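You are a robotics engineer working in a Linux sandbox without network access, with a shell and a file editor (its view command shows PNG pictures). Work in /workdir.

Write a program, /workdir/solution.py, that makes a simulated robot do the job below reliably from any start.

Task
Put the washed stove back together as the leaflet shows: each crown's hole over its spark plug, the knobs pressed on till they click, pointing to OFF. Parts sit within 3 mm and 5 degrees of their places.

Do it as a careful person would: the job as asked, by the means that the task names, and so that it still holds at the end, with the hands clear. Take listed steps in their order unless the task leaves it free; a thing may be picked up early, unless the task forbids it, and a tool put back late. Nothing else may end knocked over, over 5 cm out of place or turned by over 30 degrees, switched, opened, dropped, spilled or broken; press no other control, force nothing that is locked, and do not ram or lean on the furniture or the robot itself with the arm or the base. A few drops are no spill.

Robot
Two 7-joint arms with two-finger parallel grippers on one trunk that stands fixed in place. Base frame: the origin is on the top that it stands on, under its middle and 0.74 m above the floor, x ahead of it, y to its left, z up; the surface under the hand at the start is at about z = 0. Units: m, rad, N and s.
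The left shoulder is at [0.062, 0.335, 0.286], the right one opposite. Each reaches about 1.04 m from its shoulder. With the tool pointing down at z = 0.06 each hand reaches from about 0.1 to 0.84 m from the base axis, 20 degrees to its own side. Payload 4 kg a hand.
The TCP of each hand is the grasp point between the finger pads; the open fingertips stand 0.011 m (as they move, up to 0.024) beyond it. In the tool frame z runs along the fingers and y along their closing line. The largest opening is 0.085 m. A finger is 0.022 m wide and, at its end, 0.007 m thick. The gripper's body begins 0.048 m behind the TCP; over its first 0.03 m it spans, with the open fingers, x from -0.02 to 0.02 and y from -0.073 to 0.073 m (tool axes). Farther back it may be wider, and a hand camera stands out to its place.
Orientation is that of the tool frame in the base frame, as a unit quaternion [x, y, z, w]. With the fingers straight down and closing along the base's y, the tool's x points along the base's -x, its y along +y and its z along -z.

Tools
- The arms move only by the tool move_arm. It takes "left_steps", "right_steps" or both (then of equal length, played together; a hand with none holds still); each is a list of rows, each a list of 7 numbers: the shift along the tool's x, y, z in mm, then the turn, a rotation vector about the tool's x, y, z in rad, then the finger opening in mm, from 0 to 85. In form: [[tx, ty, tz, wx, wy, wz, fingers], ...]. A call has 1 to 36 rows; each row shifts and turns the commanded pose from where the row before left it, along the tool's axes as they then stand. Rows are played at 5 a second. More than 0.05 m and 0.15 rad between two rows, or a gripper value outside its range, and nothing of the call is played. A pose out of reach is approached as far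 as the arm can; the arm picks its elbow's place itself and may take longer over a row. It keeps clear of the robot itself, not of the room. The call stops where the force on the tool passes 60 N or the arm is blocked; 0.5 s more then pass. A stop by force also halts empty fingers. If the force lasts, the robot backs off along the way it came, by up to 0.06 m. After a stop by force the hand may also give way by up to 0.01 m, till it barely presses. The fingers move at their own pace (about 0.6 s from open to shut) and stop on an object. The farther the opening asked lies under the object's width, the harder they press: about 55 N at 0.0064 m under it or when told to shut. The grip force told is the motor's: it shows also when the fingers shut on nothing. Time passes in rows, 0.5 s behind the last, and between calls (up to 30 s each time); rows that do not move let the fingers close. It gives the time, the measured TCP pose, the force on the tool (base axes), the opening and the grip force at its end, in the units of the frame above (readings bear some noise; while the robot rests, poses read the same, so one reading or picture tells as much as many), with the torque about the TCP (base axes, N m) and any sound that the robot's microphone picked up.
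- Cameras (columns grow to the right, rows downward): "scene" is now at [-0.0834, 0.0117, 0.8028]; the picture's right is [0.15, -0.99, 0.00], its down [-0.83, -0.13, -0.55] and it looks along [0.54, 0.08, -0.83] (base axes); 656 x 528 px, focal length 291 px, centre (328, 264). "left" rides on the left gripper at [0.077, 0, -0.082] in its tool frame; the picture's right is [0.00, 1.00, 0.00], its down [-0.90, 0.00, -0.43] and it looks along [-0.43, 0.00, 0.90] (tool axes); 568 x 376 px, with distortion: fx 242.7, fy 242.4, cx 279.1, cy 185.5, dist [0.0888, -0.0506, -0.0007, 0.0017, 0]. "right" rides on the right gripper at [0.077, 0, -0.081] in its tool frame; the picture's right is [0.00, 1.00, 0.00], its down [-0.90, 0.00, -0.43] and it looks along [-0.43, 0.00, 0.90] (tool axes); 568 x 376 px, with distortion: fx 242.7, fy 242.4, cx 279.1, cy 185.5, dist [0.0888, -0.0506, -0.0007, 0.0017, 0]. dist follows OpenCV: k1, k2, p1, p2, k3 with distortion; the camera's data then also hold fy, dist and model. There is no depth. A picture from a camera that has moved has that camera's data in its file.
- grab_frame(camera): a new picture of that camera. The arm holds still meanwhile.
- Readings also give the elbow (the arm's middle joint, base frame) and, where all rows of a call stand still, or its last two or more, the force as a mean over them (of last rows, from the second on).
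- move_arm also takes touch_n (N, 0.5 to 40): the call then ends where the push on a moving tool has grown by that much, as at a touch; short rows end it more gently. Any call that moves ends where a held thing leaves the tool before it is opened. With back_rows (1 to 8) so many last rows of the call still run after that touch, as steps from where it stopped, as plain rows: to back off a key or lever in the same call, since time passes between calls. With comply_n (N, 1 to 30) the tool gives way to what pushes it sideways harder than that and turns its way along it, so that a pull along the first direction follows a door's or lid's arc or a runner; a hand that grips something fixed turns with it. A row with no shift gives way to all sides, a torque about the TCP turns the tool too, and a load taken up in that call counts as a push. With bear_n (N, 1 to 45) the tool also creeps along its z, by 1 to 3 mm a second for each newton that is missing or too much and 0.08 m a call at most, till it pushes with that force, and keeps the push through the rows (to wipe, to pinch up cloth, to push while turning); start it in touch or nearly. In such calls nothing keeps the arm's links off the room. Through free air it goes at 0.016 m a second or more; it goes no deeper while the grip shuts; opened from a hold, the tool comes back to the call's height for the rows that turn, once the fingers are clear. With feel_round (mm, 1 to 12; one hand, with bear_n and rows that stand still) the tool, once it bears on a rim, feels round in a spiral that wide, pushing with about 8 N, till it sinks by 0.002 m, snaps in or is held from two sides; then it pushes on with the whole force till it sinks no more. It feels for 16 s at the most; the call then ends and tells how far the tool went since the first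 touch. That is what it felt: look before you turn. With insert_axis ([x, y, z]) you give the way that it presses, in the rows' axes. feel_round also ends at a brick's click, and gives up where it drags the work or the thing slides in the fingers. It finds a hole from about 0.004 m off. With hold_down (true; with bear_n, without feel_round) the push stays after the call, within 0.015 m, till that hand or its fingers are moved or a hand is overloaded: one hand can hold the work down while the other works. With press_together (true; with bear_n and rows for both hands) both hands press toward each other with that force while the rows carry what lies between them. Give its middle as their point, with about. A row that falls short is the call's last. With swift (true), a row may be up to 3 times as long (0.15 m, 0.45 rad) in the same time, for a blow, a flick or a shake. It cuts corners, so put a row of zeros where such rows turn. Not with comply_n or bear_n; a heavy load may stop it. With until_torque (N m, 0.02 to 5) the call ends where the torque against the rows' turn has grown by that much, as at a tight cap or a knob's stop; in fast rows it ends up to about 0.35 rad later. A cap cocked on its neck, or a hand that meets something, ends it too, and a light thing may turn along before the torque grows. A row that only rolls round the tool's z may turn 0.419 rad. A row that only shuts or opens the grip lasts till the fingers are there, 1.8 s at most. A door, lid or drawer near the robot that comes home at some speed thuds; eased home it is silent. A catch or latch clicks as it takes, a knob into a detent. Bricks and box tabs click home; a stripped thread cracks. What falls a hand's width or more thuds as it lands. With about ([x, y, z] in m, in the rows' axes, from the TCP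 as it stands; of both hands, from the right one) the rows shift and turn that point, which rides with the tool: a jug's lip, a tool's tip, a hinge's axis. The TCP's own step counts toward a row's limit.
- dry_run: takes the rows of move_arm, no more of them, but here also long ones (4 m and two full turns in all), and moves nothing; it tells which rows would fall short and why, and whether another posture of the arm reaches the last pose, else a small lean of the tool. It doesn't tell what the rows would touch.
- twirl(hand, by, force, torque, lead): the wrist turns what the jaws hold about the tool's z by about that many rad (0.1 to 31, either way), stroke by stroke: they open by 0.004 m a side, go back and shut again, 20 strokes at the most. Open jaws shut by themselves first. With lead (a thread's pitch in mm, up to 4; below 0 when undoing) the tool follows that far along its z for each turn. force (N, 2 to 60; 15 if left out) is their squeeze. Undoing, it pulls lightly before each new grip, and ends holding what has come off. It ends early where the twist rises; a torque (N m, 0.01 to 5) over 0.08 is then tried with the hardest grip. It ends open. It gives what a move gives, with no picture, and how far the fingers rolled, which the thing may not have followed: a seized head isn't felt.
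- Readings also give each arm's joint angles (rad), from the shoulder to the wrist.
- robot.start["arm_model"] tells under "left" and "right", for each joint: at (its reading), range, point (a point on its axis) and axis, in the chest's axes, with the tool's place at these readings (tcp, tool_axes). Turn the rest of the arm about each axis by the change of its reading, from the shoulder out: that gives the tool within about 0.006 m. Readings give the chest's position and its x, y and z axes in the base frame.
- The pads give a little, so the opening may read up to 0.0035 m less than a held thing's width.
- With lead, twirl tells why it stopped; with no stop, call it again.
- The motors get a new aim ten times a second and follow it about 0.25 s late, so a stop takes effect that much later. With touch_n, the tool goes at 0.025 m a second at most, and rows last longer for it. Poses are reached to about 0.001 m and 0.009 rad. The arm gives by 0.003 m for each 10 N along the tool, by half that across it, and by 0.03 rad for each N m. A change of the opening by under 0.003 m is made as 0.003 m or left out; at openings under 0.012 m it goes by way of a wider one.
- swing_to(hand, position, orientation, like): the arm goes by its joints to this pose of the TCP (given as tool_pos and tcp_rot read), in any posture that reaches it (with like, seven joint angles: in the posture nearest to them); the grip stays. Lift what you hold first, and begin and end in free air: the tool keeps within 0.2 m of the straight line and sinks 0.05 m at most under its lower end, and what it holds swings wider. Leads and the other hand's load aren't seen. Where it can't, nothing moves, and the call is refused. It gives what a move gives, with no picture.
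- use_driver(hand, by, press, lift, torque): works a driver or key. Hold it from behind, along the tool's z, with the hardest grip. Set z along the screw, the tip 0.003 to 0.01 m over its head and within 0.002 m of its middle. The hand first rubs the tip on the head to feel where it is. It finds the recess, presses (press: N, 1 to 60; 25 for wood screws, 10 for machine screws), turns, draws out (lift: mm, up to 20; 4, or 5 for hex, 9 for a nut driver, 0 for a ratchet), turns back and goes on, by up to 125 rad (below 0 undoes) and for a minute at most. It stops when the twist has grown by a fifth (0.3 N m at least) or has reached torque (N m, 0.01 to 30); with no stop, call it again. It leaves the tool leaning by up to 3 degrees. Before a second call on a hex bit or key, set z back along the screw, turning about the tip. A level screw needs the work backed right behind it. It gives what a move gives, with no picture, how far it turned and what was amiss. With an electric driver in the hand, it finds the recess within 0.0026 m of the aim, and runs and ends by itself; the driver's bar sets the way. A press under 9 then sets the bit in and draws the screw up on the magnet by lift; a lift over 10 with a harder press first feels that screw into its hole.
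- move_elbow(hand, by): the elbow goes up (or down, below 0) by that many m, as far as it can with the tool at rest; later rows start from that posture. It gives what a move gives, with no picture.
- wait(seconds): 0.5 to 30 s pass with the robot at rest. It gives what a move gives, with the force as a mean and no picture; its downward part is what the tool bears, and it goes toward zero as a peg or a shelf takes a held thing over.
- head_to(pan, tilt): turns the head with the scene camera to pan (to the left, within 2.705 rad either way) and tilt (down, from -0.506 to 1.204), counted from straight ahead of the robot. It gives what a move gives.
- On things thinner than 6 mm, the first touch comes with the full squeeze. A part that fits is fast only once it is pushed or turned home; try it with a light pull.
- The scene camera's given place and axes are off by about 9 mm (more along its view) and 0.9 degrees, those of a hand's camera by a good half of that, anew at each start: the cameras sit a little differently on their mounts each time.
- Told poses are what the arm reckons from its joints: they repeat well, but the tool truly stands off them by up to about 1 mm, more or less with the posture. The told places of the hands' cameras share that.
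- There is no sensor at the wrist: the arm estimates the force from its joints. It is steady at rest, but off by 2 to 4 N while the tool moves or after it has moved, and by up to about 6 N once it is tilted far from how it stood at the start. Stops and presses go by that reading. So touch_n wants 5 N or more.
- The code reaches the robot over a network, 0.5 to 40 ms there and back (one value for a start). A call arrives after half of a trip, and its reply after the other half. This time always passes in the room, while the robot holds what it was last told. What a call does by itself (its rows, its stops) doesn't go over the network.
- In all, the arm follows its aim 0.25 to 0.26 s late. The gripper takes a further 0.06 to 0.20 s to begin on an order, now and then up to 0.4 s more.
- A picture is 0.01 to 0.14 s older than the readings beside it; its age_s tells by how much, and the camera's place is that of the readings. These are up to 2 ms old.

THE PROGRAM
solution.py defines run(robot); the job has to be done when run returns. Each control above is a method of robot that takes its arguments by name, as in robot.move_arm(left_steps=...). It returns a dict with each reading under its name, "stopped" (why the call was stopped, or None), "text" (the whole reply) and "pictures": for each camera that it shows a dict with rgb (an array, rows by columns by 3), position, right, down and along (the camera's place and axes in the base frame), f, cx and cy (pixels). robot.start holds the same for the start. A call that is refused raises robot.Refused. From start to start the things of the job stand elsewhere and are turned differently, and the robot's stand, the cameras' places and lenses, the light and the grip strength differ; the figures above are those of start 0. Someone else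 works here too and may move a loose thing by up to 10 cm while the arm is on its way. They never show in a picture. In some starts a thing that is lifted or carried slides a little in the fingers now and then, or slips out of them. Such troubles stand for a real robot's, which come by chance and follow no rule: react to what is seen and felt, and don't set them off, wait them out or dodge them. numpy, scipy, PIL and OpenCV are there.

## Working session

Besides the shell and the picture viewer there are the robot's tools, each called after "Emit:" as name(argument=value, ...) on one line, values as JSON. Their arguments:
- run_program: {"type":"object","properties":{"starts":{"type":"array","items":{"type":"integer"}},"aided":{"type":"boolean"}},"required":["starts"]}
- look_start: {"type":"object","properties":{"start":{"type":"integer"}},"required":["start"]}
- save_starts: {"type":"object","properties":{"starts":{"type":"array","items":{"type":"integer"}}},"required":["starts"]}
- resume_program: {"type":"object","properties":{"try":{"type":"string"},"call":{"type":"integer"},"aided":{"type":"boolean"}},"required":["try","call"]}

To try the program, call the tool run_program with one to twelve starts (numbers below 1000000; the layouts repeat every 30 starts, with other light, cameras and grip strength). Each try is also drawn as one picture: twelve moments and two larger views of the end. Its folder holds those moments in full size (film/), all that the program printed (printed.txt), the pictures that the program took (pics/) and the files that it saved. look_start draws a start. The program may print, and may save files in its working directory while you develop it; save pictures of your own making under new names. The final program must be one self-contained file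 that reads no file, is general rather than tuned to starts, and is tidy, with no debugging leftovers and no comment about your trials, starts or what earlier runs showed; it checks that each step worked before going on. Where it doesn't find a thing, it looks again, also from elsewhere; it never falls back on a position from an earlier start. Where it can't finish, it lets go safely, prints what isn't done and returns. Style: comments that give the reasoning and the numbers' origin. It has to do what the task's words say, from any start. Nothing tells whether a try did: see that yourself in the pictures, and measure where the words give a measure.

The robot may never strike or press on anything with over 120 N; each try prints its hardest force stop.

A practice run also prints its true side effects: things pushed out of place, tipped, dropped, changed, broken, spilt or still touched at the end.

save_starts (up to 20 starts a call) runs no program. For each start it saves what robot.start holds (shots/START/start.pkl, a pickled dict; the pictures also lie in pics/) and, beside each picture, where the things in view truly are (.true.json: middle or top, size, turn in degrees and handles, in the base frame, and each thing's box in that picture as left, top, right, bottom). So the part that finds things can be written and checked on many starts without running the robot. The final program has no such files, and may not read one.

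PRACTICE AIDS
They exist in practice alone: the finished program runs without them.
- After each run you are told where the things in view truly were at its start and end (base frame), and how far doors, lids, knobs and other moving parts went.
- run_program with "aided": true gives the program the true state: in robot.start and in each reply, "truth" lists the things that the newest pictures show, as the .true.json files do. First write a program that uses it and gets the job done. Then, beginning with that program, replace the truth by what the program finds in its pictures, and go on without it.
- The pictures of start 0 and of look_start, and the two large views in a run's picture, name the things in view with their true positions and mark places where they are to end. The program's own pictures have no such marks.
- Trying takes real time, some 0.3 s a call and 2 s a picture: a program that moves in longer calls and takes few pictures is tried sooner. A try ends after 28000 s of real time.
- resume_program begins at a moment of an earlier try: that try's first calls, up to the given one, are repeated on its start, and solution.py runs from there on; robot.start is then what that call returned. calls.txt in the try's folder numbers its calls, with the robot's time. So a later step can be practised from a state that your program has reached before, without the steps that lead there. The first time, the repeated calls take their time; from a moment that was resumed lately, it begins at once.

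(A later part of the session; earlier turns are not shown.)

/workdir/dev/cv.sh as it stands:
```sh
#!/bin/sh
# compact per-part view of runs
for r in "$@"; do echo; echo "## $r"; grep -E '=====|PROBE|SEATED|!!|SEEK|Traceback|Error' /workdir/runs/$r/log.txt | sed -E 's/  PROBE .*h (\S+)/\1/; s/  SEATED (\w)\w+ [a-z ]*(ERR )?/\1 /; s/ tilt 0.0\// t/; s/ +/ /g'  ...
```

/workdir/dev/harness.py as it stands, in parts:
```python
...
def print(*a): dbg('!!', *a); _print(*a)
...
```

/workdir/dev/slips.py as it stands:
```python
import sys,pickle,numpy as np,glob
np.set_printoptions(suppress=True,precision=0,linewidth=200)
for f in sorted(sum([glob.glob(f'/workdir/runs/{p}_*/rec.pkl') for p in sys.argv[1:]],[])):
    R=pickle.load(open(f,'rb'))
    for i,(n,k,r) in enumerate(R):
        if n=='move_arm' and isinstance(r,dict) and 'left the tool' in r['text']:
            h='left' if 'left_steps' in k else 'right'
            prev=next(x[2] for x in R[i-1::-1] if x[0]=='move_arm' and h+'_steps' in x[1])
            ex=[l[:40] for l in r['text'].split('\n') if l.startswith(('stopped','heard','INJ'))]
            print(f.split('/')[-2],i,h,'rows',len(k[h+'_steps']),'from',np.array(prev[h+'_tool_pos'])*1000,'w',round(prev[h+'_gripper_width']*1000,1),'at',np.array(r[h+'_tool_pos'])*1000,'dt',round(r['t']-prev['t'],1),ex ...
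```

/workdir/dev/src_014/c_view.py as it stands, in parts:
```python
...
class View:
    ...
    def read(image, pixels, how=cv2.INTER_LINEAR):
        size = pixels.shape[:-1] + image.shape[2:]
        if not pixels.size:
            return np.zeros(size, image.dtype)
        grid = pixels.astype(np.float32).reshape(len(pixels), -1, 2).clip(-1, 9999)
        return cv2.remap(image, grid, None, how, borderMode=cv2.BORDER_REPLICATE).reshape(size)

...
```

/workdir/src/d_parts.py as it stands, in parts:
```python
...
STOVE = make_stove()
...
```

Emit:
run_program(starts=[32,35,40,47,48,50,52,53,54,57,58,59], aided=true)

```text
start 32: the program ran to its end; ended at 435 s after 264 calls; force stops 0; side effects: none; picture: runs/015_start32/film.png
truly, at the start (base frame, m): table stove middle [0.374, 0.191, 0.045], turned -89.0 degrees; stove ring middle [0.294, 0.617, 0.019], turned -86.0 degrees; large stove crown middle [0.357, 0.489, 0.027], turned -11.0 degrees; centre stove cap middle [0.538, 0.481, 0.018], turned -86.0 degrees; large trivet middle [0.477, 0.605, 0.037], turned -76.0 degrees; small stove crown middle [0.349, -0.094, 0.019], turned 96.0 degrees; small stove cap middle [0.275, -0.09, 0.018], turned -90.0 degrees; small trivet middle [0.523, -0.095, 0.037], turned 173.0 degrees; medium stove crown middle [0.365, -0.175, 0.02], turned 60.0 degrees; medium stove cap middle [0.275, -0.18, 0.018], turned -90.0 degrees; medium trivet middle [0.535, -0.257, 0.036], turned -115.0 degrees; stove knob middle [0.362, -0.307, 0.018], turned -13.0 degrees; stove knob middle [0.217, -0.3, 0.019], turned -70.0 degrees; teal trivet board middle [0.385, -0.17, 0.009], turned -90.0 degrees; stove leaflet middle [0.64, 0.19, 0.133], turned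 -90.0 degrees; teal burner board middle [0.398, 0.558, 0.009], turned -86.0 degrees
truly, at the end (base frame, m): table stove middle [0.374, 0.191, 0.045], turned -89.0 degrees; stove ring middle [0.403, 0.312, 0.099], turned -147.0 degrees; large stove crown middle [0.404, 0.312, 0.092], turned -49.0 degrees; centre stove cap middle [0.405, 0.313, 0.112], turned 170.0 degrees; large trivet middle [0.477, 0.605, 0.037], turned -76.0 degrees; small stove crown middle [0.407, 0.179, 0.084], turned 39.0 degrees; small stove cap middle [0.408, 0.179, 0.096], turned -61.0 degrees; small trivet middle [0.495, -0.054, 0.062], turned 177.0 degrees; medium stove crown middle [0.408, 0.059, 0.085], turned -19.0 degrees; medium stove cap middle [0.408, 0.059, 0.098], turned -76.0 degrees; medium trivet middle [0.408, 0.058, 0.095], turned -89.0 degrees; stove knob middle [0.362, -0.307, 0.018], turned -13.0 degrees; stove knob middle [0.217, -0.3, 0.019], turned -70.0 degrees; yellow t-shirt middle [0.173, -0.5, 0.022], its own corners (two of the hem, then the upper outer ends) [[0.224, -0.476, 0.003], [0.169, -0.506, 0.002], [0.141, -0.438, 0.001], [0.217, -0.615, 0.001]], the middle of its top edge [0.128, -0.535, 0.002], 22% lying open
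small cap: it doesn't sit rightly
small cap: it doesn't sit rightly
small trivet: it slipped out of the fingers
centre cap: it has been shifted
small cap: it has been shifted
small cap: it isn't where it was
centre cap: no grip reaches it
centre cap: no grip reaches it
centre cap: no grip reaches it
centre cap: the left arm fell short
centre cap: the left arm fell short
centre cap: the left arm fell short
centre cap: the left arm fell short
centre cap: the left arm fell short
centre cap: the left arm fell short
stopped: the left arm fell short
not in place: centre cap, small cap, small trivet, large trivet, knob, knob, knob

start 35: the program ran to its end; ended at 444 s after 253 calls; force stops 0; side effects: none; picture: runs/015_start35/film.png
truly, at the start (base frame, m): table stove middle [0.351, 0.097, 0.045], turned -88.0 degrees; stove ring middle [0.291, 0.526, 0.019], turned -92.0 degrees; large stove crown middle [0.341, 0.392, 0.027], turned -17.0 degrees; centre stove cap middle [0.52, 0.366, 0.018], turned -92.0 degrees; large trivet middle [0.529, 0.526, 0.036], turned 42.0 degrees; small stove crown middle [0.387, -0.188, 0.019], turned -89.0 degrees; small stove cap middle [0.276, -0.205, 0.018], turned -94.0 degrees; small trivet middle [0.484, -0.231, 0.037], turned -109.0 degrees; medium stove crown middle [0.359, -0.297, 0.02], turned 56.0 degrees; medium stove cap middle [0.269, -0.295, 0.018], turned -94.0 degrees; medium trivet middle [0.491, -0.394, 0.037], turned 49.0 degrees; stove knob middle [0.246, 0.386, 0.022], turned -67.0 degrees; stove knob middle [0.35, -0.398, 0.022], turned 38.0 degrees; stove knob middle [0.287, -0.391, 0.022], turned -163.0 degrees; stove leaflet middle [0.609, 0.071, 0.133], turned -89.0 degrees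; teal trivet board middle [0.38, -0.293, 0.009], turned -94.0 degrees
truly, at the end (base frame, m): table stove middle [0.351, 0.097, 0.045], turned -88.0 degrees; stove ring middle [0.38, 0.218, 0.099], turned -151.0 degrees; large stove crown middle [0.379, 0.219, 0.092], turned -50.0 degrees; centre stove cap middle [0.379, 0.218, 0.112], turned 149.0 degrees; large trivet middle [0.379, 0.218, 0.095], turned 2.0 degrees; small stove crown middle [0.383, 0.086, 0.084], turned 42.0 degrees; small stove cap middle [0.384, 0.087, 0.096], turned -78.0 degrees; small trivet middle [0.384, 0.086, 0.095], turned -88.0 degrees; medium stove cap middle [0.387, -0.035, 0.098], turned -63.0 degrees; medium trivet middle [0.387, -0.035, 0.095], turned 92.0 degrees; stove knob middle [0.251, 0.214, 0.082], turned -88.0 degrees; stove knob middle [0.255, 0.082, 0.082], turned -88.0 degrees; stove knob middle [0.259, -0.039, 0.082], turned -88.0 degrees; yellow t-shirt middle [0.173, -0.6, 0.022], its own corners (two of the hem, then the upper outer ends) [[0.224, -0.577, 0.003], [0.169, -0.606, 0.002], [0.141, -0.538, 0.001], [0.217, -0.715, 0.001]], the middle of its top edge [0.128, -0.635, 0.002], 22% lying open; teal burner board middle [0.389, 0.456, 0.009], turned -92.0 degrees; towel middle [0.179, 0.796, 0.024], its own corners [[0.229, 0.734, 0.02], [0.118, 0.678, 0.004], [0.186, 0.742, 0.064], [0.291, 0.967, 0.001]], 24% lying open
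large crown: the two looks at it disagree
the stove is put together

start 40: the program ran to its end; ended at 522 s after 297 calls; force stops 0; side effects: none; picture: runs/015_start40/film.png
truly, at the start (base frame, m): table stove middle [0.32, 0.147, 0.045], turned -89.0 degrees; stove ring middle [0.23, 0.571, 0.019], turned -89.0 degrees; large stove crown middle [0.288, 0.441, 0.027], turned -14.0 degrees; centre stove cap middle [0.468, 0.425, 0.018], turned -89.0 degrees; large trivet middle [0.496, 0.574, 0.036], turned 45.0 degrees; small stove crown middle [0.316, -0.133, 0.019], turned -63.0 degrees; small stove cap middle [0.214, -0.14, 0.018], turned -92.0 degrees; small trivet middle [0.423, -0.159, 0.037], turned -107.0 degrees; medium stove crown middle [0.3, -0.229, 0.02], turned 58.0 degrees; medium stove cap middle [0.21, -0.23, 0.018], turned -92.0 degrees; medium trivet middle [0.45, -0.331, 0.036], turned 54.0 degrees; stove knob middle [0.052, 0.419, 0.014], turned 68.0 degrees; stove knob middle [0.325, -0.311, 0.022], turned -99.0 degrees; stove knob middle [0.201, -0.299, 0.022], turned 3.0 degrees; stove leaflet middle [0.589, 0.142, 0.133], turned -92.0 degrees; teal trivet board middle [0.321, -0.225, 0.009], turned -92.0 degrees
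truly, at the end (base frame, m): table stove middle [0.32, 0.147, 0.045], turned -89.0 degrees; stove ring middle [0.349, 0.268, 0.099], turned -162.0 degrees; large stove crown middle [0.349, 0.267, 0.092], turned -49.0 degrees; centre stove cap middle [0.35, 0.267, 0.112], turned 167.0 degrees; large trivet middle [0.349, 0.268, 0.095], turned 1.0 degrees; small stove cap middle [0.353, 0.137, 0.096], turned -121.0 degrees; small trivet middle [0.353, 0.135, 0.095], turned -88.0 degrees; medium stove crown middle [0.355, 0.015, 0.085], turned -19.0 degrees; medium stove cap middle [0.355, 0.015, 0.098], turned -78.0 degrees; medium trivet middle [0.356, 0.015, 0.095], turned 92.0 degrees; stove knob middle [0.225, 0.133, 0.082], turned -88.0 degrees; stove knob middle [0.221, 0.265, 0.082], turned -88.0 degrees; stove knob middle [0.228, 0.012, 0.082], turned -89.0 degrees; teal burner board middle [0.332, 0.507, 0.009], turned -89.0 degrees; yellow t-shirt middle [0.123, -0.55, 0.022], its own corners (two of the hem, then the upper outer ends) [[0.174, -0.527, 0.003], [0.119, -0.556, 0.002], [0.091, -0.488, 0.001], [0.167, -0.665, 0.001]], the middle of its top edge [0.078, -0.585, 0.002], 22% lying open; towel middle [0.129, 0.846, 0.024], its own corners [[0.179, 0.784, 0.02], [0.068, 0.728, 0.004], [0.136, 0.792, 0.064], [0.241, 1.017, 0.001]], 24% lying open
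ring: it slipped out of the fingers
large trivet: it slipped out of the fingers
knob: it isn't where it was
the stove is put together

start 47: the program ran to its end; ended at 531 s after 285 calls; force stops 0; side effects: none; picture: runs/015_start47/film.png
truly, at the start (base frame, m): table stove middle [0.275, 0.14, 0.045], turned -90.0 degrees; stove ring middle [0.191, 0.579, 0.019], turned -92.0 degrees; large stove crown middle [0.242, 0.445, 0.027], turned -17.0 degrees; centre stove cap middle [0.421, 0.42, 0.018], turned -92.0 degrees; large trivet middle [0.469, 0.575, 0.035], turned -131.0 degrees; small stove crown middle [0.245, -0.11, 0.019], turned 23.0 degrees; small stove cap middle [0.175, -0.14, 0.018], turned -90.0 degrees; small trivet middle [0.417, -0.15, 0.037], turned 166.0 degrees; medium stove crown middle [0.265, -0.225, 0.02], turned 60.0 degrees; medium stove cap middle [0.175, -0.23, 0.018], turned -90.0 degrees; medium trivet middle [0.414, -0.347, 0.035], turned 7.0 degrees; stove knob middle [0.0, 0.43, 0.014], turned -142.0 degrees; stove knob middle [0.255, -0.31, 0.022], turned -125.0 degrees; stove knob middle [0.147, -0.344, 0.022], turned -85.0 degrees; stove leaflet middle [0.533, 0.15, 0.133], turned -91.0 degrees; teal trivet board middle [0.285, -0.22, 0.009], turned -90.0 degrees
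truly, at the end (base frame, m): table stove middle [0.275, 0.14, 0.045], turned -90.0 degrees; stove ring middle [0.307, 0.26, 0.099], turned 179.0 degrees; large stove crown middle [0.307, 0.261, 0.092], turned -50.0 degrees; centre stove cap middle [0.307, 0.26, 0.112], turned 179.0 degrees; large trivet middle [0.307, 0.26, 0.095], turned 180.0 degrees; small stove crown middle [0.307, 0.129, 0.084], turned 40.0 degrees; small stove cap middle [0.307, 0.129, 0.096], turned -90.0 degrees; small trivet middle [0.307, 0.128, 0.095], turned -180.0 degrees; medium stove cap middle [0.307, 0.007, 0.098], turned -16.0 degrees; medium trivet middle [0.307, 0.007, 0.095], turned 90.0 degrees; stove knob middle [0.179, 0.128, 0.082], turned -90.0 degrees; stove knob middle [0.179, 0.007, 0.082], turned -89.0 degrees; stove knob middle [0.179, 0.26, 0.082], turned -89.0 degrees; teal burner board middle [0.289, 0.51, 0.009], turned -92.0 degrees; yellow t-shirt middle [0.073, -0.55, 0.022], its own corners (two of the hem, then the upper outer ends) [[0.124, -0.527, 0.003], [0.069, -0.556, 0.002], [0.041, -0.488, 0.001], [0.117, -0.665, 0.001]], the middle of its top edge [0.028, -0.585, 0.002], 22% lying open; towel middle [0.079, 0.846, 0.024], its own corners [[0.129, 0.784, 0.02], [0.018, 0.728, 0.004], [0.086, 0.792, 0.064], [0.191, 1.017, 0.001]], 24% lying open
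small trivet: it slipped out of the fingers
the stove is put together

start 48: the program ran to its end; ended at 473 s after 265 calls; force stops 0; side effects: none; picture: runs/015_start48/film.png
truly, at the start (base frame, m): table stove middle [0.325, 0.148, 0.045], turned -91.0 degrees; stove ring middle [0.23, 0.569, 0.019], turned -91.0 degrees; large stove crown middle [0.283, 0.436, 0.027], turned -16.0 degrees; centre stove cap middle [0.463, 0.414, 0.018], turned -91.0 degrees; large trivet middle [0.412, 0.542, 0.037], turned -81.0 degrees; small stove crown middle [0.333, -0.16, 0.019], turned -178.0 degrees; small stove cap middle [0.213, -0.156, 0.018], turned -91.0 degrees; small trivet middle [0.443, -0.159, 0.037], turned 83.0 degrees; medium stove crown middle [0.328, -0.249, 0.02], turned -76.0 degrees; medium stove cap middle [0.211, -0.246, 0.018], turned -91.0 degrees; medium trivet middle [0.465, -0.353, 0.035], turned -97.0 degrees; stove knob middle [0.028, 0.42, 0.014], turned -105.0 degrees; stove knob middle [0.289, -0.328, 0.022], turned -126.0 degrees; stove knob middle [0.17, -0.345, 0.022], turned 116.0 degrees; stove leaflet middle [0.594, 0.128, 0.133], turned -90.0 degrees; teal trivet board middle [0.321, -0.239, 0.009], turned -91.0 degrees
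truly, at the end (base frame, m): table stove middle [0.325, 0.148, 0.045], turned -91.0 degrees; stove ring middle [0.359, 0.266, 0.099], turned -151.0 degrees; large stove crown middle [0.36, 0.267, 0.092], turned -51.0 degrees; centre stove cap middle [0.36, 0.268, 0.112], turned 163.0 degrees; large trivet middle [0.36, 0.267, 0.095], turned 179.0 degrees; small stove crown middle [0.357, 0.136, 0.084], turned 38.0 degrees; small stove cap middle [0.356, 0.136, 0.096], turned -33.0 degrees; small trivet middle [0.357, 0.135, 0.095], turned 89.0 degrees; medium stove crown middle [0.354, 0.015, 0.085], turned -21.0 degrees; medium stove cap middle [0.353, 0.014, 0.098], turned -79.0 degrees; medium trivet middle [0.355, 0.015, 0.095], turned -91.0 degrees; stove knob middle [0.226, 0.018, 0.082], turned -91.0 degrees; stove knob middle [0.229, 0.139, 0.082], turned -91.0 degrees; stove knob middle [0.232, 0.271, 0.082], turned -91.0 degrees; teal burner board middle [0.329, 0.502, 0.009], turned -91.0 degrees; yellow t-shirt middle [0.123, -0.55, 0.022], its own corners (two of the hem, then the upper outer ends) [[0.174, -0.526, 0.003], [0.119, -0.556, 0.002], [0.091, -0.488, 0.001], [0.167, -0.665, 0.001]], the middle of its top edge [0.078, -0.585, 0.002], 22% lying open
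the stove is put together

start 50: the program ran to its end; ended at 479 s after 278 calls; force stops 0; side effects: none; picture: runs/015_start50/film.png
truly, at the start (base frame, m): table stove middle [0.324, 0.189, 0.045], turned -87.0 degrees; stove ring middle [0.253, 0.623, 0.019], turned -90.0 degrees; large stove crown middle [0.307, 0.491, 0.027], turned -15.0 degrees; centre stove cap middle [0.487, 0.471, 0.018], turned -90.0 degrees; large trivet middle [0.491, 0.63, 0.036], turned -138.0 degrees; small stove crown middle [0.329, -0.068, 0.019], turned 83.0 degrees; small stove cap middle [0.225, -0.09, 0.018], turned -90.0 degrees; small trivet middle [0.435, -0.1, 0.037], turned -105.0 degrees; medium stove crown middle [0.315, -0.175, 0.02], turned 60.0 degrees; medium stove cap middle [0.225, -0.18, 0.018], turned -90.0 degrees; medium trivet middle [0.432, -0.23, 0.037], turned -70.0 degrees; stove knob middle [0.218, -0.254, 0.022], turned 69.0 degrees; stove knob middle [0.159, -0.211, 0.019], turned -89.0 degrees; stove leaflet middle [0.59, 0.19, 0.133], turned -90.0 degrees; teal trivet board middle [0.335, -0.17, 0.009], turned -90.0 degrees; teal burner board middle [0.353, 0.557, 0.009], turned -90.0 degrees
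truly, at the end (base frame, m): table stove middle [0.324, 0.189, 0.045], turned -87.0 degrees; stove ring middle [0.35, 0.31, 0.099], turned -147.0 degrees; large stove crown middle [0.349, 0.31, 0.092], turned -47.0 degrees; centre stove cap middle [0.349, 0.311, 0.112], turned 167.0 degrees; large trivet middle [0.35, 0.311, 0.095], turned -177.0 degrees; small stove crown middle [0.357, 0.179, 0.084], turned 43.0 degrees; small stove cap middle [0.356, 0.179, 0.096], turned -87.0 degrees; small trivet middle [0.357, 0.179, 0.095], turned -87.0 degrees; medium stove crown middle [0.362, 0.058, 0.085], turned -17.0 degrees; medium stove cap middle [0.363, 0.058, 0.098], turned -88.0 degrees; medium trivet middle [0.362, 0.058, 0.095], turned 3.0 degrees; stove knob middle [0.235, 0.051, 0.082], turned -87.0 degrees; stove knob middle [0.222, 0.304, 0.082], turned -87.0 degrees; stove knob middle [0.229, 0.172, 0.082], turned -87.0 degrees; teal burner board middle [0.353, 0.557, 0.009], turned -90.0 degrees; yellow t-shirt middle [0.123, -0.5, 0.022], its own corners (two of the hem, then the upper outer ends) [[0.174, -0.477, 0.003], [0.119, -0.506, 0.002], [0.091, -0.438, 0.001], [0.167, -0.615, 0.001]], the middle of its top edge [0.078, -0.535, 0.002], 22% lying open
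the stove is put together

start 52: the program ran to its end; ended at 536 s after 288 calls; force stops 0; side effects: none; picture: runs/015_start52/film.png
truly, at the start (base frame, m): table stove middle [0.284, 0.085, 0.045], turned -89.0 degrees; stove ring middle [0.185, 0.516, 0.019], turned -90.0 degrees; large stove crown middle [0.24, 0.384, 0.027], turned -15.0 degrees; centre stove cap middle [0.42, 0.365, 0.018], turned -90.0 degrees; large trivet middle [0.462, 0.527, 0.035], turned -15.0 degrees; small stove crown middle [0.263, -0.178, 0.019], turned 32.0 degrees; small stove cap middle [0.175, -0.19, 0.018], turned -90.0 degrees; small trivet middle [0.385, -0.2, 0.037], turned -105.0 degrees; medium stove crown middle [0.265, -0.275, 0.02], turned 60.0 degrees; medium stove cap middle [0.175, -0.28, 0.018], turned -90.0 degrees; medium trivet middle [0.442, -0.383, 0.034], turned 75.0 degrees; stove knob middle [0.145, 0.375, 0.022], turned -65.0 degrees; stove knob middle [0.266, -0.406, 0.019], turned -10.0 degrees; stove leaflet middle [0.54, 0.09, 0.133], turned -90.0 degrees; teal trivet board middle [0.285, -0.27, 0.009], turned -90.0 degrees
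truly, at the end (base frame, m): table stove middle [0.284, 0.085, 0.045], turned -89.0 degrees; stove ring middle [0.315, 0.205, 0.099], turned -165.0 degrees; large stove crown middle [0.314, 0.205, 0.092], turned -50.0 degrees; centre stove cap middle [0.315, 0.205, 0.112], turned 166.0 degrees; large trivet middle [0.316, 0.206, 0.095], turned -89.0 degrees; small stove crown middle [0.317, 0.073, 0.084], turned 41.0 degrees; small stove cap middle [0.317, 0.074, 0.096], turned -89.0 degrees; small trivet middle [0.317, 0.073, 0.095], turned -89.0 degrees; medium stove crown middle [0.318, -0.047, 0.085], turned -19.0 degrees; medium stove cap middle [0.318, -0.048, 0.098], turned -179.0 degrees; medium trivet middle [0.319, -0.048, 0.095], turned 91.0 degrees; stove knob middle [0.188, 0.072, 0.082], turned -89.0 degrees; stove knob middle [0.187, 0.204, 0.082], turned -89.0 degrees; stove knob middle [0.19, -0.049, 0.082], turned -89.0 degrees; teal burner board middle [0.285, 0.45, 0.009], turned -90.0 degrees; yellow t-shirt middle [0.074, -0.6, 0.022], its own corners (two of the hem, then the upper outer ends) [[0.124, -0.577, 0.003], [0.069, -0.606, 0.002], [0.041, -0.538, 0.001], [0.117, -0.715, 0.001]], the middle of its top edge [0.028, -0.635, 0.002], 22% lying open
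the stove is put together

start 53: the program did not end by itself; ended at 3465 s after 1384 calls; force stops 0; side effects: none; picture: runs/015_start53/film.png
truly, at the start (base frame, m): table stove middle [0.369, 0.092, 0.045], turned -86.0 degrees; stove ring middle [0.285, 0.516, 0.019], turned -90.0 degrees; large stove crown middle [0.34, 0.384, 0.027], turned -15.0 degrees; centre stove cap middle [0.52, 0.365, 0.018], turned -90.0 degrees; large trivet middle [0.472, 0.579, 0.037], turned -24.0 degrees; small stove crown middle [0.34, -0.182, 0.019], turned 88.0 degrees; small stove cap middle [0.275, -0.19, 0.018], turned -90.0 degrees; small trivet middle [0.485, -0.2, 0.037], turned -105.0 degrees; medium stove crown middle [0.365, -0.275, 0.02], turned 60.0 degrees; medium stove cap middle [0.275, -0.28, 0.018], turned -90.0 degrees; medium trivet middle [0.527, -0.398, 0.034], turned 78.0 degrees; stove knob middle [0.385, -0.356, 0.022], turned 74.0 degrees; stove knob middle [0.207, -0.381, 0.018], turned -153.0 degrees; teal trivet board middle [0.385, -0.27, 0.009], turned -90.0 degrees; stove leaflet middle [0.64, 0.09, 0.133], turned -90.0 degrees
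truly, at the end (base frame, m): table stove middle [0.369, 0.092, 0.045], turned -86.0 degrees; stove ring middle [0.393, 0.214, 0.099], turned -146.0 degrees; large stove crown middle [0.392, 0.215, 0.092], turned -46.0 degrees; centre stove cap middle [0.393, 0.213, 0.112], turned 140.0 degrees; large trivet middle [0.317, -0.231, 0.043], turned -104.0 degrees; small stove cap middle [0.401, 0.083, 0.096], turned -101.0 degrees; small trivet middle [0.402, 0.083, 0.095], turned -86.0 degrees; medium stove cap middle [0.409, -0.039, 0.098], turned -61.0 degrees; medium trivet middle [0.41, -0.039, 0.095], turned 94.0 degrees; stove knob middle [0.265, 0.205, 0.082], turned -86.0 degrees; stove knob middle [0.274, 0.073, 0.082], turned -86.0 degrees; stove knob middle [0.282, -0.048, 0.082], turned -86.0 degrees; teal burner board middle [0.385, 0.45, 0.009], turned -90.0 degrees; teal trivet board middle [0.385, -0.27, 0.009], turned -90.0 degrees; yellow t-shirt middle [0.174, -0.6, 0.022], its own corners (two of the hem, then the upper outer ends) [[0.224, -0.576, 0.003], [0.169, -0.606, 0.002], [0.141, -0.538, 0.001], [0.217, -0.715, 0.001]], the middle of its top edge [0.128, -0.635, 0.002], 22% lying open; towel middle [0.179, 0.796, 0.024], its own corners [[0.228, 0.734, 0.02], [0.117, 0.678, 0.004], [0.186, 0.742, 0.064], [0.291, 0.967, 0.001]], 24% lying open
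medium crown: the two looks at it disagree
medium cap: it slipped out of the fingers
ring: it has been shifted
large trivet: it slipped out of the fingers
large crown: it has been shifted
large crown: it isn't to be seen
large crown: it isn't to be seen
large crown: it isn't to be seen
large crown: it isn't to be seen
large crown: it isn't to be seen
large crown: it isn't to be seen
large crown: it isn't to be seen

start 54: the program ran to its end; ended at 472 s after 255 calls; force stops 0; side effects: none; picture: runs/015_start54/film.png
truly, at the start (base frame, m): table stove middle [0.305, 0.146, 0.045], turned -88.0 degrees; stove ring middle [0.236, 0.566, 0.019], turned -89.0 degrees; large stove crown middle [0.294, 0.435, 0.027], turned -14.0 degrees; centre stove cap middle [0.474, 0.42, 0.018], turned -89.0 degrees; large trivet middle [0.518, 0.569, 0.035], turned -70.0 degrees; small stove crown middle [0.312, -0.125, 0.019], turned 52.0 degrees; small stove cap middle [0.225, -0.14, 0.018], turned -90.0 degrees; small trivet middle [0.435, -0.15, 0.037], turned -105.0 degrees; medium stove crown middle [0.315, -0.225, 0.02], turned 60.0 degrees; medium stove cap middle [0.225, -0.23, 0.018], turned -90.0 degrees; medium trivet middle [0.448, -0.316, 0.037], turned -101.0 degrees; stove knob middle [0.005, 0.411, 0.014], turned -43.0 degrees; stove knob middle [0.289, -0.301, 0.022], turned -23.0 degrees; stove knob middle [0.225, -0.315, 0.022], turned -40.0 degrees; stove leaflet middle [0.598, 0.136, 0.133], turned -90.0 degrees; teal trivet board middle [0.335, -0.22, 0.009], turned -90.0 degrees
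truly, at the end (base frame, m): table stove middle [0.305, 0.146, 0.045], turned -88.0 degrees; stove ring middle [0.332, 0.269, 0.099], turned -163.0 degrees; large stove crown middle [0.333, 0.268, 0.092], turned -48.0 degrees; centre stove cap middle [0.332, 0.267, 0.112], turned 153.0 degrees; large trivet middle [0.332, 0.268, 0.095], turned -178.0 degrees; small stove crown middle [0.339, 0.136, 0.084], turned 42.0 degrees; small stove cap middle [0.338, 0.137, 0.096], turned -73.0 degrees; small trivet middle [0.339, 0.135, 0.095], turned -88.0 degrees; medium stove crown middle [0.343, 0.014, 0.085], turned -18.0 degrees; medium stove cap middle [0.343, 0.014, 0.098], turned -74.0 degrees; medium trivet middle [0.343, 0.015, 0.095], turned -88.0 degrees; stove knob middle [0.21, 0.13, 0.082], turned -88.0 degrees; stove knob middle [0.215, 0.009, 0.082], turned -88.0 degrees; stove knob middle [0.205, 0.262, 0.082], turned -88.0 degrees; teal burner board middle [0.338, 0.502, 0.009], turned -89.0 degrees; yellow t-shirt middle [0.123, -0.55, 0.022], its own corners (two of the hem, then the upper outer ends) [[0.174, -0.527, 0.003], [0.119, -0.556, 0.002], [0.091, -0.488, 0.001], [0.167, -0.665, 0.001]], the middle of its top edge [0.078, -0.585, 0.002], 22% lying open
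the stove is put together

start 57: the program ran to its end; ended at 529 s after 263 calls; force stops 0; side effects: none; picture: runs/015_start57/film.png
truly, at the start (base frame, m): table stove middle [0.308, 0.135, 0.045], turned -92.0 degrees; stove ring middle [0.232, 0.568, 0.019], turned -91.0 degrees; large stove crown middle [0.285, 0.436, 0.027], turned -16.0 degrees; centre stove cap middle [0.465, 0.414, 0.018], turned -91.0 degrees; large trivet middle [0.454, 0.617, 0.035], turned 27.0 degrees; small stove crown middle [0.315, -0.14, 0.019], turned -110.0 degrees; small stove cap middle [0.225, -0.14, 0.018], turned -90.0 degrees; small trivet middle [0.435, -0.15, 0.037], turned -105.0 degrees; medium stove crown middle [0.315, -0.225, 0.02], turned 60.0 degrees; medium stove cap middle [0.225, -0.23, 0.018], turned -90.0 degrees; medium trivet middle [0.478, -0.354, 0.034], turned -111.0 degrees; stove knob middle [0.019, 0.424, 0.014], turned 1.0 degrees; stove knob middle [0.291, -0.316, 0.022], turned 108.0 degrees; stove knob middle [0.225, -0.315, 0.022], turned -40.0 degrees; stove leaflet middle [0.59, 0.14, 0.133], turned -90.0 degrees; teal trivet board middle [0.335, -0.22, 0.009], turned -90.0 degrees
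truly, at the end (base frame, m): table stove middle [0.308, 0.135, 0.045], turned -92.0 degrees; stove ring middle [0.342, 0.254, 0.099], turned -151.0 degrees; large stove crown middle [0.343, 0.253, 0.092], turned -51.0 degrees; centre stove cap middle [0.343, 0.254, 0.112], turned -93.0 degrees; large trivet middle [0.342, 0.255, 0.095], turned -92.0 degrees; small stove cap middle [0.34, 0.123, 0.096], turned -91.0 degrees; small trivet middle [0.34, 0.122, 0.095], turned -92.0 degrees; medium stove crown middle [0.336, 0.001, 0.085], turned -21.0 degrees; medium stove cap middle [0.336, 0.002, 0.098], turned -74.0 degrees; medium trivet middle [0.336, 0.001, 0.095], turned -91.0 degrees; stove knob middle [0.037, 0.394, 0.014], turned 43.0 degrees; stove knob middle [0.208, 0.005, 0.082], turned -91.0 degrees; stove knob middle [0.211, 0.126, 0.082], turned -92.0 degrees; teal burner board middle [0.331, 0.501, 0.009], turned -91.0 degrees; yellow t-shirt middle [0.123, -0.55, 0.022], its own corners (two of the hem, then the upper outer ends) [[0.174, -0.526, 0.003], [0.119, -0.556, 0.002], [0.091, -0.488, 0.001], [0.167, -0.665, 0.001]], the middle of its top edge [0.078, -0.585, 0.002], 22% lying open; towel middle [0.129, 0.846, 0.024], its own corners [[0.178, 0.784, 0.02], [0.067, 0.728, 0.004], [0.136, 0.792, 0.064], [0.241, 1.017, 0.001]], 24% lying open
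large crown: the two looks at it disagree
knob: it slipped out of the fingers
knob: no grip reaches it
knob: no grip reaches it
knob: no grip reaches it
knob: no grip reaches it
knob: no grip reaches it
knob: no grip reaches it
knob: no grip reaches it
not in place: knob

start 58: the program ran to its end; ended at 508 s after 283 calls; force stops 0; side effects: none; picture: runs/015_start58/film.png
truly, at the start (base frame, m): table stove middle [0.308, 0.131, 0.045], turned -90.0 degrees; stove ring middle [0.261, 0.592, 0.019], turned -96.0 degrees; large stove crown middle [0.303, 0.455, 0.027], turned -21.0 degrees; centre stove cap middle [0.48, 0.419, 0.018], turned -96.0 degrees; large trivet middle [0.496, 0.554, 0.037], turned 142.0 degrees; small stove crown middle [0.319, -0.143, 0.019], turned -111.0 degrees; small stove cap middle [0.229, -0.141, 0.018], turned -91.0 degrees; small trivet middle [0.485, -0.173, 0.037], turned -153.0 degrees; medium stove crown middle [0.337, -0.272, 0.02], turned -107.0 degrees; medium stove cap middle [0.227, -0.231, 0.018], turned -91.0 degrees; medium trivet middle [0.455, -0.354, 0.035], turned -8.0 degrees; stove knob middle [0.059, 0.448, 0.014], turned -162.0 degrees; stove knob middle [0.306, -0.355, 0.02], turned 23.0 degrees; stove knob middle [0.172, -0.336, 0.022], turned 100.0 degrees; stove leaflet middle [0.59, 0.14, 0.133], turned -90.0 degrees; teal trivet board middle [0.337, -0.224, 0.009], turned -91.0 degrees
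truly, at the end (base frame, m): table stove middle [0.308, 0.131, 0.045], turned -90.0 degrees; stove ring middle [0.34, 0.252, 0.099], turned -175.0 degrees; large stove crown middle [0.341, 0.252, 0.092], turned -50.0 degrees; centre stove cap middle [0.341, 0.25, 0.112], turned -170.0 degrees; large trivet middle [0.341, 0.251, 0.095], turned 90.0 degrees; small stove crown middle [0.34, 0.119, 0.084], turned 40.0 degrees; small stove cap middle [0.341, 0.12, 0.096], turned -92.0 degrees; small trivet middle [0.34, 0.119, 0.095], turned -90.0 degrees; medium stove crown middle [0.339, -0.002, 0.085], turned -20.0 degrees; medium stove cap middle [0.339, -0.002, 0.098], turned -77.0 degrees; medium trivet middle [0.34, -0.003, 0.095], turned -1.0 degrees; stove knob middle [0.211, -0.002, 0.082], turned -90.0 degrees; stove knob middle [0.212, 0.251, 0.082], turned -90.0 degrees; stove knob middle [0.212, 0.119, 0.082], turned -90.0 degrees; teal burner board middle [0.354, 0.517, 0.009], turned -96.0 degrees; yellow t-shirt middle [0.123, -0.55, 0.022], its own corners (two of the hem, then the upper outer ends) [[0.174, -0.527, 0.003], [0.119, -0.556, 0.002], [0.091, -0.488, 0.001], [0.167, -0.665, 0.001]], the middle of its top edge [0.078, -0.585, 0.002], 22% lying open
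small trivet: it slipped out of the fingers
the stove is put together

start 59: the program ran to its end; ended at 469 s after 264 calls; force stops 0; side effects: none; picture: runs/015_start59/film.png
truly, at the start (base frame, m): table stove middle [0.375, 0.04, 0.045], turned -90.0 degrees; stove ring middle [0.291, 0.475, 0.019], turned -91.0 degrees; large stove crown middle [0.345, 0.342, 0.027], turned -16.0 degrees; centre stove cap middle [0.525, 0.321, 0.018], turned -91.0 degrees; large trivet middle [0.471, 0.518, 0.037], turned -44.0 degrees; small stove crown middle [0.376, -0.217, 0.019], turned 87.0 degrees; small stove cap middle [0.269, -0.233, 0.018], turned -93.0 degrees; small trivet middle [0.478, -0.254, 0.037], turned -108.0 degrees; medium stove crown middle [0.355, -0.323, 0.02], turned 57.0 degrees; medium stove cap middle [0.265, -0.323, 0.018], turned -93.0 degrees; medium trivet middle [0.48, -0.452, 0.036], turned 174.0 degrees; stove knob middle [0.21, 0.353, 0.018], turned -52.0 degrees; stove knob middle [0.3, -0.439, 0.022], turned 46.0 degrees; stove knob middle [0.24, -0.39, 0.022], turned 89.0 degrees; stove leaflet middle [0.634, 0.044, 0.133], turned -91.0 degrees; teal trivet board middle [0.375, -0.319, 0.009], turned -93.0 degrees
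truly, at the end (base frame, m): table stove middle [0.375, 0.04, 0.045], turned -90.0 degrees; stove ring middle [0.407, 0.161, 0.099], turned -150.0 degrees; large stove crown middle [0.407, 0.161, 0.092], turned -50.0 degrees; centre stove cap middle [0.407, 0.161, 0.112], turned 180.0 degrees; large trivet middle [0.408, 0.161, 0.095], turned -90.0 degrees; small stove crown middle [0.408, 0.028, 0.084], turned 40.0 degrees; small stove cap middle [0.408, 0.029, 0.096], turned -107.0 degrees; small trivet middle [0.408, 0.029, 0.095], turned -90.0 degrees; medium stove crown middle [0.407, -0.093, 0.085], turned -20.0 degrees; medium stove cap middle [0.407, -0.094, 0.098], turned -79.0 degrees; medium trivet middle [0.407, -0.093, 0.095], turned -90.0 degrees; stove knob middle [0.279, 0.16, 0.082], turned -90.0 degrees; stove knob middle [0.279, 0.028, 0.082], turned -90.0 degrees; stove knob middle [0.279, -0.093, 0.082], turned -90.0 degrees; yellow t-shirt middle [0.174, -0.65, 0.022], its own corners (two of the hem, then the upper outer ends) [[0.224, -0.626, 0.003], [0.169, -0.656, 0.002], [0.141, -0.588, 0.001], [0.217, -0.765, 0.001]], the middle of its top edge [0.128, -0.685, 0.002], 22% lying open; towel middle [0.179, 0.746, 0.024], its own corners [[0.228, 0.684, 0.02], [0.117, 0.628, 0.004], [0.186, 0.692, 0.064], [0.291, 0.917, 0.001]], 24% lying open
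knob: the two looks at it disagree
the stove is put together
```

```bash
cd /workdir
W=330 dev/cv.sh 015_start32 | cut -c1-330; python3 dev/slips.py 015; tail -5 runs/015_start53/printed.txt; tail -3 runs/015_start53/calls.txt; ls runs/015_start53
```

```text
## 015_start32

 medium crown t67.6 -1.06 T [ 0.9 -0.3 -1. ] dh 0.1 t0 
 small crown t88.6 -1.04 T [ 0.5 0.5 -1. ] dh -0.1 t0 
 large crown t115.5 1.23 T [ 0.4 -0.5 -0.8] dh -0.1 t0 
 ring t135.2 2.00 0.50 T [ 1.4 -0.5 -0.1] dh -0.0 t0 
 centre cap t158.9 0.90 0.90 -1.20 T [-0.6 -1.5 -0.4] dh -0.0 t0 
 small cap t187.2 1.37 0.77 1.47 0.97 -0.63 F [ 0.5 -0.5 -1.2] dh 0.0 t0 !! small cap: it doesn't sit rightly 
 small cap t228.4 1.50 -0.40 F [-0.5 -0.5 -1.2] dh -0.0 t0 !! small cap: it doesn't sit rightly 
 small cap t257.7 1.68 -0.32 T [-1.5 0.5 -1.2] dh -0.0 t0 
 medium cap t278.3 1.92 0.22 T [ 0.9 -0.3 -0.8] dh 0.0 t0 
 medium trivet t304.9 0.49 T [ 0.9 0.7 -1.1] dh 0.1 t0 
 small trivet t326.0 !! small trivet: it slipped out of the fingers  SEEK small trivet [502.3 7.8 65.7] -> [('[490.4 -35.8 38.5 h35.9 t42.2]', 0.91, 'ERR [ 1.3 -0.4 -2. ] dh -6.1 tilt 42.2/42')] TRUE [495. -54. 62.] h222.0 t42 
 AUDIT t342.1 T [ 1.4 -0.5 -0.1] dh -0.0 t0 F [-0.6 -1.5 -0.4] dh -0.0 t0 !! centre cap: it has been shifted F [-1.5 0.5 -1.2] dh -0.0 t0 !! small cap: it has been shifted T [ 0.4 -0.5 -0.8] dh -0.0 t0 T [ 0.4 0.5 -1.1] dh -0.1 t0 
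 small cap t377.7 !! small cap: it isn't where it was 
 centre cap t379.8 !! centre cap: no grip reaches it 
 centre cap t379.8  SEEK centre cap [ 56.1 -13.3 4. ] -> [('[-118.9 39.9 92.4 h30.0 t43.1]', 0.67, 'ERR [-525.5 -271.6 -17.3] dh -0.0 tilt 43.1/0')] TRUE [405. 313. 112.] h170.0 t0 !! centre cap: no grip reaches it 
 centre cap t405.4  SEEK centre cap [-118.9 39.9 92.4] -> [('[-73.0 8.7 96.1 h4.1 t54.3]', 0.56, 'ERR [-479.3 -306.6 -14. ] dh -0.0 tilt 54.3/0')] TRUE [405. 313. 112.] h170.0 t0 !! centre cap: no grip reaches it 
 centre cap t416.7 !! centre cap: the left arm fell short 
 centre cap t429.9 !! centre cap: the left arm fell short 
 centre cap t430.7 !! centre cap: the left arm fell short 
 centre cap t431.5 !! centre cap: the left arm fell short 
 centre cap t432.3 !! centre cap: the left arm fell short 
 centre cap t433.1 !! centre cap: the left arm fell short !! stopped: the left arm fell short !! not in place: centre cap, small cap, small trivet, large trivet, knob, knob, knob 
015_start32 195 right rows 22 from [ 498. -116.   74.] w 6.7 at [476. -14. 206.] dt 2.7 ['stopped in row 11 (right hand): the held']
015_start40 84 left rows 21 from [260. 542.  40.] w 21.1 at [348. 318. 150.] dt 3.6 ['stopped in row 16 (left hand): the held ']
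015_start40 194 left rows 28 from [455. 575.  76.] w 6.9 at [455. 576. 197.] dt 1.7 ['stopped in row 6 (left hand): the held t']
015_start47 159 right rows 23 from [ 387. -168.   73.] w 6.7 at [ 387. -168.  172.] dt 1.3 ['stopped in row 5 (right hand): the held ']
015_start57 192 left rows 36 from [ 19. 428.  37.] w 13.3 at [ 88. 463. 175.] dt 2.8 ['heard: thud', 'stopped in row 12 (left hand): the held ']
015_start58 153 right rows 26 from [ 452. -162.   74.] w 6.8 at [ 452. -163.  253.] dt 2.0 ['stopped in row 8 (right hand): the held ']
large crown: it isn't to be seen
large crown: it isn't to be seen
large crown: it isn't to be seen
large crown: it isn't to be seen
large crown: it isn't to be seen
1382 3458.9 s move_elbow
1383 3465.1 s move_arm
1384 3465.1 s grab_frame
calls.txt
film
film.png
pics
printed.txt
solution.py
```

```bash
cd /workdir; W=150 dev/cv.sh 015_start35 015_start40 015_start47 015_start48 015_start50 015_start52 015_start54 015_start57 015_start58 015_start59 | grep -E '^ ?(ring|[a-z]+ cap)' | sed -E 's/SEEK.*//; s/ t[0-9]+\.[0-9]//; s/dh -?0.0//' | sort -s -k1,2
```

```text
 centre cap 2.70 0.50 T [ 0.6 -0.1 -0.4]  t0 
 centre cap 1.12 -0.48 T [-1. 0.8 -0.4]  t0 
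 centre cap 1.55 -0.35 T [-0.3 0.2 -0.4]  t0 
 centre cap 1.13 -0.57 T [ 0.1 -0.8 -0.4]  t0 
 centre cap 1.20 1.00 1.10 1.00 1.20 -0.90 T [ 1.3 -0.5 -0.4]  t0 
 centre cap 1.64 -0.16 T [-0.4 0.4 -0.4]  t0 
 centre cap 1.60 -0.40 T [ 0.5 0.2 -0.4]  t0 
 centre cap 1.75 -0.15 T [ 0.2 0.2 -0.4]  t0 
 centre cap 2.12 -0.18 T [-0.5 0.9 -0.4]  t0 
 centre cap 1.89 -0.01 T [ 0.1 -1. -0.4]  t0 
 medium cap 2.69 0.69 T [ 0.8 0.2 -0.8]  t0 
 medium cap 2.67 0.57 T [ 0.7 -0.1 -0.8]  t0 
 medium cap 2.62 0.72 T [ 1. 0.2 -0.8]  t0 
 medium cap 2.63 1.03 T [ 1.1 0.3 -0.8]  t0 
 medium cap 3.09 0.79 T [ 0.4 -0.1 -0.8]  t0 
 medium cap 2.35 0.45 T [ 0.2 0.5 -0.8]  t0 
 medium cap 2.95 1.25 T [ 0.2 0.6 -0.8]  t0 
 medium cap 2.78 0.58 T [ 0.7 -0.8 -0.8]  t0 
 medium cap 2.43 0.43 T [ 1. -0.1 -0.8]  t0 
 medium cap 2.54 0.54 T [ 0.1 0.9 -0.8]  t0 
 ring !! ring: it slipped out of the fingers  
 ring 0.87 -0.33 T [-0.3 0.2 -0.1]  t0 
 ring 0.95 0.25 0.35 0.05 -0.25 T [ 0.5 -1.8 -0.1]  t0 
 ring 0.96 0.26 -0.04 -0.04 -0.24 T [ 0. -0.2 -0.1]  t0 
 ring 1.83 1.23 1.33 1.23 1.33 1.43 1.53 2.23 1.73 1.23 1.63 2.33 2.33 2.03 1.23 T [-0.4 0.4 -0.1]  t0 
 ring 1.84 0.14 T [ 0.1 -1. -0.1]  t0 
 ring 2.06 0.16 T [ 1.1 1.2 -0.1]  t0 
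 ring 2.15 0.25 T [ 0.3 0.5 -0.1]  t0 
 ring 2.17 0.27 T [-0.4 -0.1 -0.1]  t0 
 ring 2.54 0.04 T [ 1.2 0.2 -0.1]  t0 
 ring 4.53 3.03 T [ 0.5 -1.1 -0.1]  t0 
 small cap 1.54 -0.46 T [-0.3 -0.9 -1.2]  t0 
 small cap 1.57 -0.73 T [-0.4 -1.2 -1.2]  t0 
 small cap 1.35 -0.65 T [ 0.3 -0.9 -1.2]  t0 
 small cap 1.79 -0.51 T [ 1. -0.8 -1.2]  t0 
 small cap 1.21 0.81 0.81 1.11 1.01 0.91 -0.69 T [ 0.9 -0.3 -1.2]  t0 
 small cap 1.89 -0.11 T [-0.5 -0.5 -1.2]  t0 
 small cap 1.06 -0.74 T [-0.2 -1.6 -1.2]  t0 
 small cap 1.77 -0.33 T [-0. -0.9 -1.2]  t0 
 small cap 1.88 -0.22 T [-0.7 -1.1 -1.2]  t0 
 small cap 1.41 -0.09 T [-0.7 -1.1 -1.2]  t0 
```

```bash
cd /workdir; python3 - <<'EOF'
import re,glob
# every measure inside a check, with the stove fit before it
for f in sorted(glob.glob('runs/015_*/log.txt')):
    L=open(f).read().split('\n'); n=0; buf=[]; ctx=''
    for l in L:
        if l.startswith('#'): n=int(l[1:].split()[0])
        if l.startswith('====='): ctx='A' if 'AUDIT' in l else 'c'; buf=[]
        if 'INHAND' in l or 'PROBE' in l: buf=[]
        if l.startswith('  STOVE'): st=l[8:]
        if l.startswith('  MEASURE'): buf.append(f"#{n} "+re.sub(r'.*\] (s\S+ n\d+) ERR.*tilt (\S+) from',r'\1 t\2',l))
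        if 'SEATED' in l:
            if len(buf)>1 or 'False' in l: print(f.split('/')[1][9:],ctx,l[9:].split('ERR')[0],' | '.join(buf))
            buf=[]
EOF
```

```text
32 c False small cap  #123 s0.82 n48 t0.0/0 (-1.9 1.9 -2.5 | -0.1 0.1 0.0) | #125 s0.80 n48 t0.0/0 (1.3 3.5 -4.0 | -0.1 0.1 0.0) | #127 s0.82 n48 t0.0/0 (-1.1 -1.2 -3.6 | -0.2 0.1 -0.0)
32 c False small cap  #141 s0.82 n48 t0.0/0 (-0.9 2.2 -2.6 | -0.1 0.1 -0.0) | #143 s0.81 n48 t0.0/0 (2.6 4.1 -4.6 | -0.2 0.1 -0.0) | #145 s0.82 n48 t0.0/0 (0.0 -1.3 -4.0 | -0.2 0.1 -0.0)
32 A True ring  #204 s0.98 n90 t0.0/0 (1.4 0.7 6.9 | -0.0 0.1 -0.0) | #206 s0.76 n86 t0.0/0 (-0.3 0.8 -0.6 | -0.1 0.0 -0.0)
32 A False centre cap  #206 s0.92 n48 t0.0/0 (1.9 1.6 2.1 | -0.0 0.1 -0.0) | #208 s0.54 n48 t0.0/0 (2.1 1.4 1.2 | -0.1 0.1 0.3) | #210 s0.95 n48 t0.0/0 (2.5 0.8 -2.1 | -0.1 0.1 0.0)
32 A False small cap  #212 s0.85 n48 t0.0/0 (2.0 0.1 -6.2 | -0.2 0.1 -0.1) | #214 s0.88 n48 t0.0/0 (-1.2 -0.7 -4.5 | -0.1 0.1 -0.0) | #216 s0.87 n48 t0.0/0 (2.5 -3.8 -5.1 | -0.1 0.1 -0.0)
35 c True centre cap  #115 s0.67 n48 t11.8/0 (0.7 -0.8 -2.1 | -8.3 -8.3 -0.4) | #117 s0.75 n48 t0.0/0 (0.6 1.0 2.1 | -0.0 0.0 0.0)
35 A True ring  #243 s0.36 n44 t16.9/0 (4.7 1.2 -1.5 | -12.8 11.2 0.8) | #246 s0.53 n35 t0.0/0 (0.8 0.6 -0.3 | -0.0 0.0 -0.0)
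35 A True small cap  #248 s0.74 n34 t0.0/0 (0.6 1.7 -4.2 | 0.0 0.0 -0.1) | #250 s0.82 n16 t0.0/0 (-0.6 1.5 -0.9 | -0.0 0.1 0.0)
40 c True centre cap  #128 s0.56 n48 t13.5/0 (2.0 -0.3 -1.7 | 2.1 -13.3 0.4) | #130 s0.61 n48 t0.0/0 (1.4 1.0 1.7 | 0.0 0.1 0.1)
40 A True ring  #282 s0.46 n49 t0.0/0 (-0.3 0.8 -4.0 | -0.0 0.1 0.0) | #284 s0.33 n27 t0.0/0 (0.2 1.3 0.4 | -0.0 0.1 -0.0) | #286 s0.61 n26 t0.0/0 (0.3 0.6 -0.3 | -0.0 0.1 -0.0)
40 A True small cap  #288 s0.41 n36 t0.0/0 (1.0 -0.6 -2.4 | -0.0 0.0 0.0) | #290 s0.86 n17 t0.0/0 (-0.6 1.3 -1.0 | -0.0 0.1 -0.0)
40 A True medium cap  #292 s0.30 n36 t0.0/0 (-0.7 1.0 -0.4 | -0.0 0.1 0.0) | #294 s0.71 n27 t0.0/0 (-2.5 0.4 -4.0 | -0.0 0.1 0.2) | #296 s0.71 n27 t0.0/0 (-0.8 -1.1 -2.9 | -0.0 0.1 -0.0)
47 c True centre cap  #103 s0.64 n48 t12.6/0 (1.0 -1.1 -1.5 | -9.9 -7.7 0.1) | #105 s0.70 n48 t0.0/0 (0.6 0.5 1.0 | 0.1 0.0 -0.1)
47 A True ring  #274 s0.62 n43 t5.1/0 (-0.1 0.1 -3.3 | 0.1 -5.1 -0.2) | #276 s0.52 n27 t0.0/0 (1.0 -0.4 0.5 | 0.0 0.0 -0.0)
47 A True small cap  #278 s0.69 n33 t0.0/0 (0.6 2.3 -5.7 | 0.0 0.0 -0.1) | #280 s0.71 n17 t0.0/0 (-0.4 1.0 1.3 | 0.0 0.0 0.1)
47 A True medium cap  #282 s0.48 n34 t0.0/0 (1.0 0.2 -3.1 | 0.0 0.0 0.0) | #284 s0.65 n26 t0.0/0 (-0.7 0.0 -2.7 | 0.0 0.1 -0.0)
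48 A True ring  #254 s0.52 n51 t0.0/0 (-0.1 -1.1 -3.8 | 0.1 0.1 -0.2) | #256 s0.53 n43 t0.0/0 (0.1 -2.0 -1.0 | 0.0 0.1 -0.0)
48 A True small cap  #258 s0.79 n34 t0.0/0 (-0.8 1.9 -5.4 | 0.1 0.0 -0.1) | #260 s0.92 n15 t0.0/0 (-1.9 1.3 -0.9 | 0.1 0.1 0.0) | #262 s0.71 n17 t0.0/0 (-0.9 -0.6 -1.4 | 0.0 0.0 -0.1)
50 A True ring  #269 s0.36 n34 t0.0/0 (2.7 -1.0 0.1 | -0.0 0.0 -0.0) | #271 s0.77 n38 t0.0/0 (1.0 -1.2 -1.4 | -0.1 0.0 0.0)
50 A True medium cap  #275 s0.47 n36 t0.0/0 (0.5 0.4 -1.7 | -0.0 0.0 0.1) | #277 s0.77 n27 t0.0/0 (-0.9 0.5 -2.9 | -0.0 0.0 -0.1)
52 A True ring  #279 s0.13 n34 t0.0/0 (-4.9 -1.7 0.5 | 0.1 -0.0 -0.0) | #281 s0.54 n36 t2.6/0 (-0.3 -0.3 -2.3 | -1.7 1.9 0.0)
52 A True small cap  #283 s0.55 n34 t0.0/0 (1.0 1.6 -5.2 | 0.1 -0.1 0.0) | #285 s0.96 n18 t0.0/0 (-0.8 1.2 -1.2 | 0.2 -0.0 0.0)
54 A True ring  #244 s0.33 n37 t0.0/0 (-1.3 2.0 1.0 | 0.1 -0.1 -0.0) | #246 s0.58 n38 t0.0/0 (0.6 2.0 0.5 | -0.0 -0.0 0.0)
54 A True small cap  #248 s0.59 n33 t0.0/0 (0.6 2.6 -4.1 | -0.0 -0.0 -0.1) | #250 s0.85 n17 t0.0/0 (-0.1 2.3 -0.4 | -0.0 0.0 0.0) | #252 s0.87 n17 t0.0/0 (0.1 -0.1 -1.5 | -0.0 -0.0 0.0)
58 A True small cap  #278 s0.59 n34 t0.0/0 (1.0 1.7 -4.0 | 0.0 -0.1 0.2) | #280 s0.96 n16 t0.0/0 (-0.1 1.9 -0.5 | 0.0 -0.1 -0.0)
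59 c True centre cap  #109 s0.59 n48 t12.0/0 (0.8 -1.0 -1.0 | -8.7 -8.1 -0.1) | #111 s0.59 n48 t0.0/0 (-0.1 -0.0 0.6 | -0.0 0.1 -0.0)
59 A True ring  #252 s0.35 n45 t0.0/0 (-0.9 0.9 0.3 | 0.0 0.0 -0.0) | #255 s0.55 n41 t0.0/0 (-0.3 1.4 -0.3 | -0.0 0.1 -0.0)
59 A True small cap  #257 s0.72 n33 t15.8/0 (1.4 1.1 -2.1 | -13.3 -8.6 0.2) | #259 s0.88 n18 t0.0/0 (0.2 2.0 -1.0 | -0.0 0.1 -0.0)
59 A True medium cap  #261 s0.46 n37 t0.0/0 (-0.2 -0.6 -0.9 | -0.0 0.1 0.1) | #263 s0.72 n28 t0.0/0 (-1.8 -0.5 -2.4 | -0.0 0.1 0.1)
```

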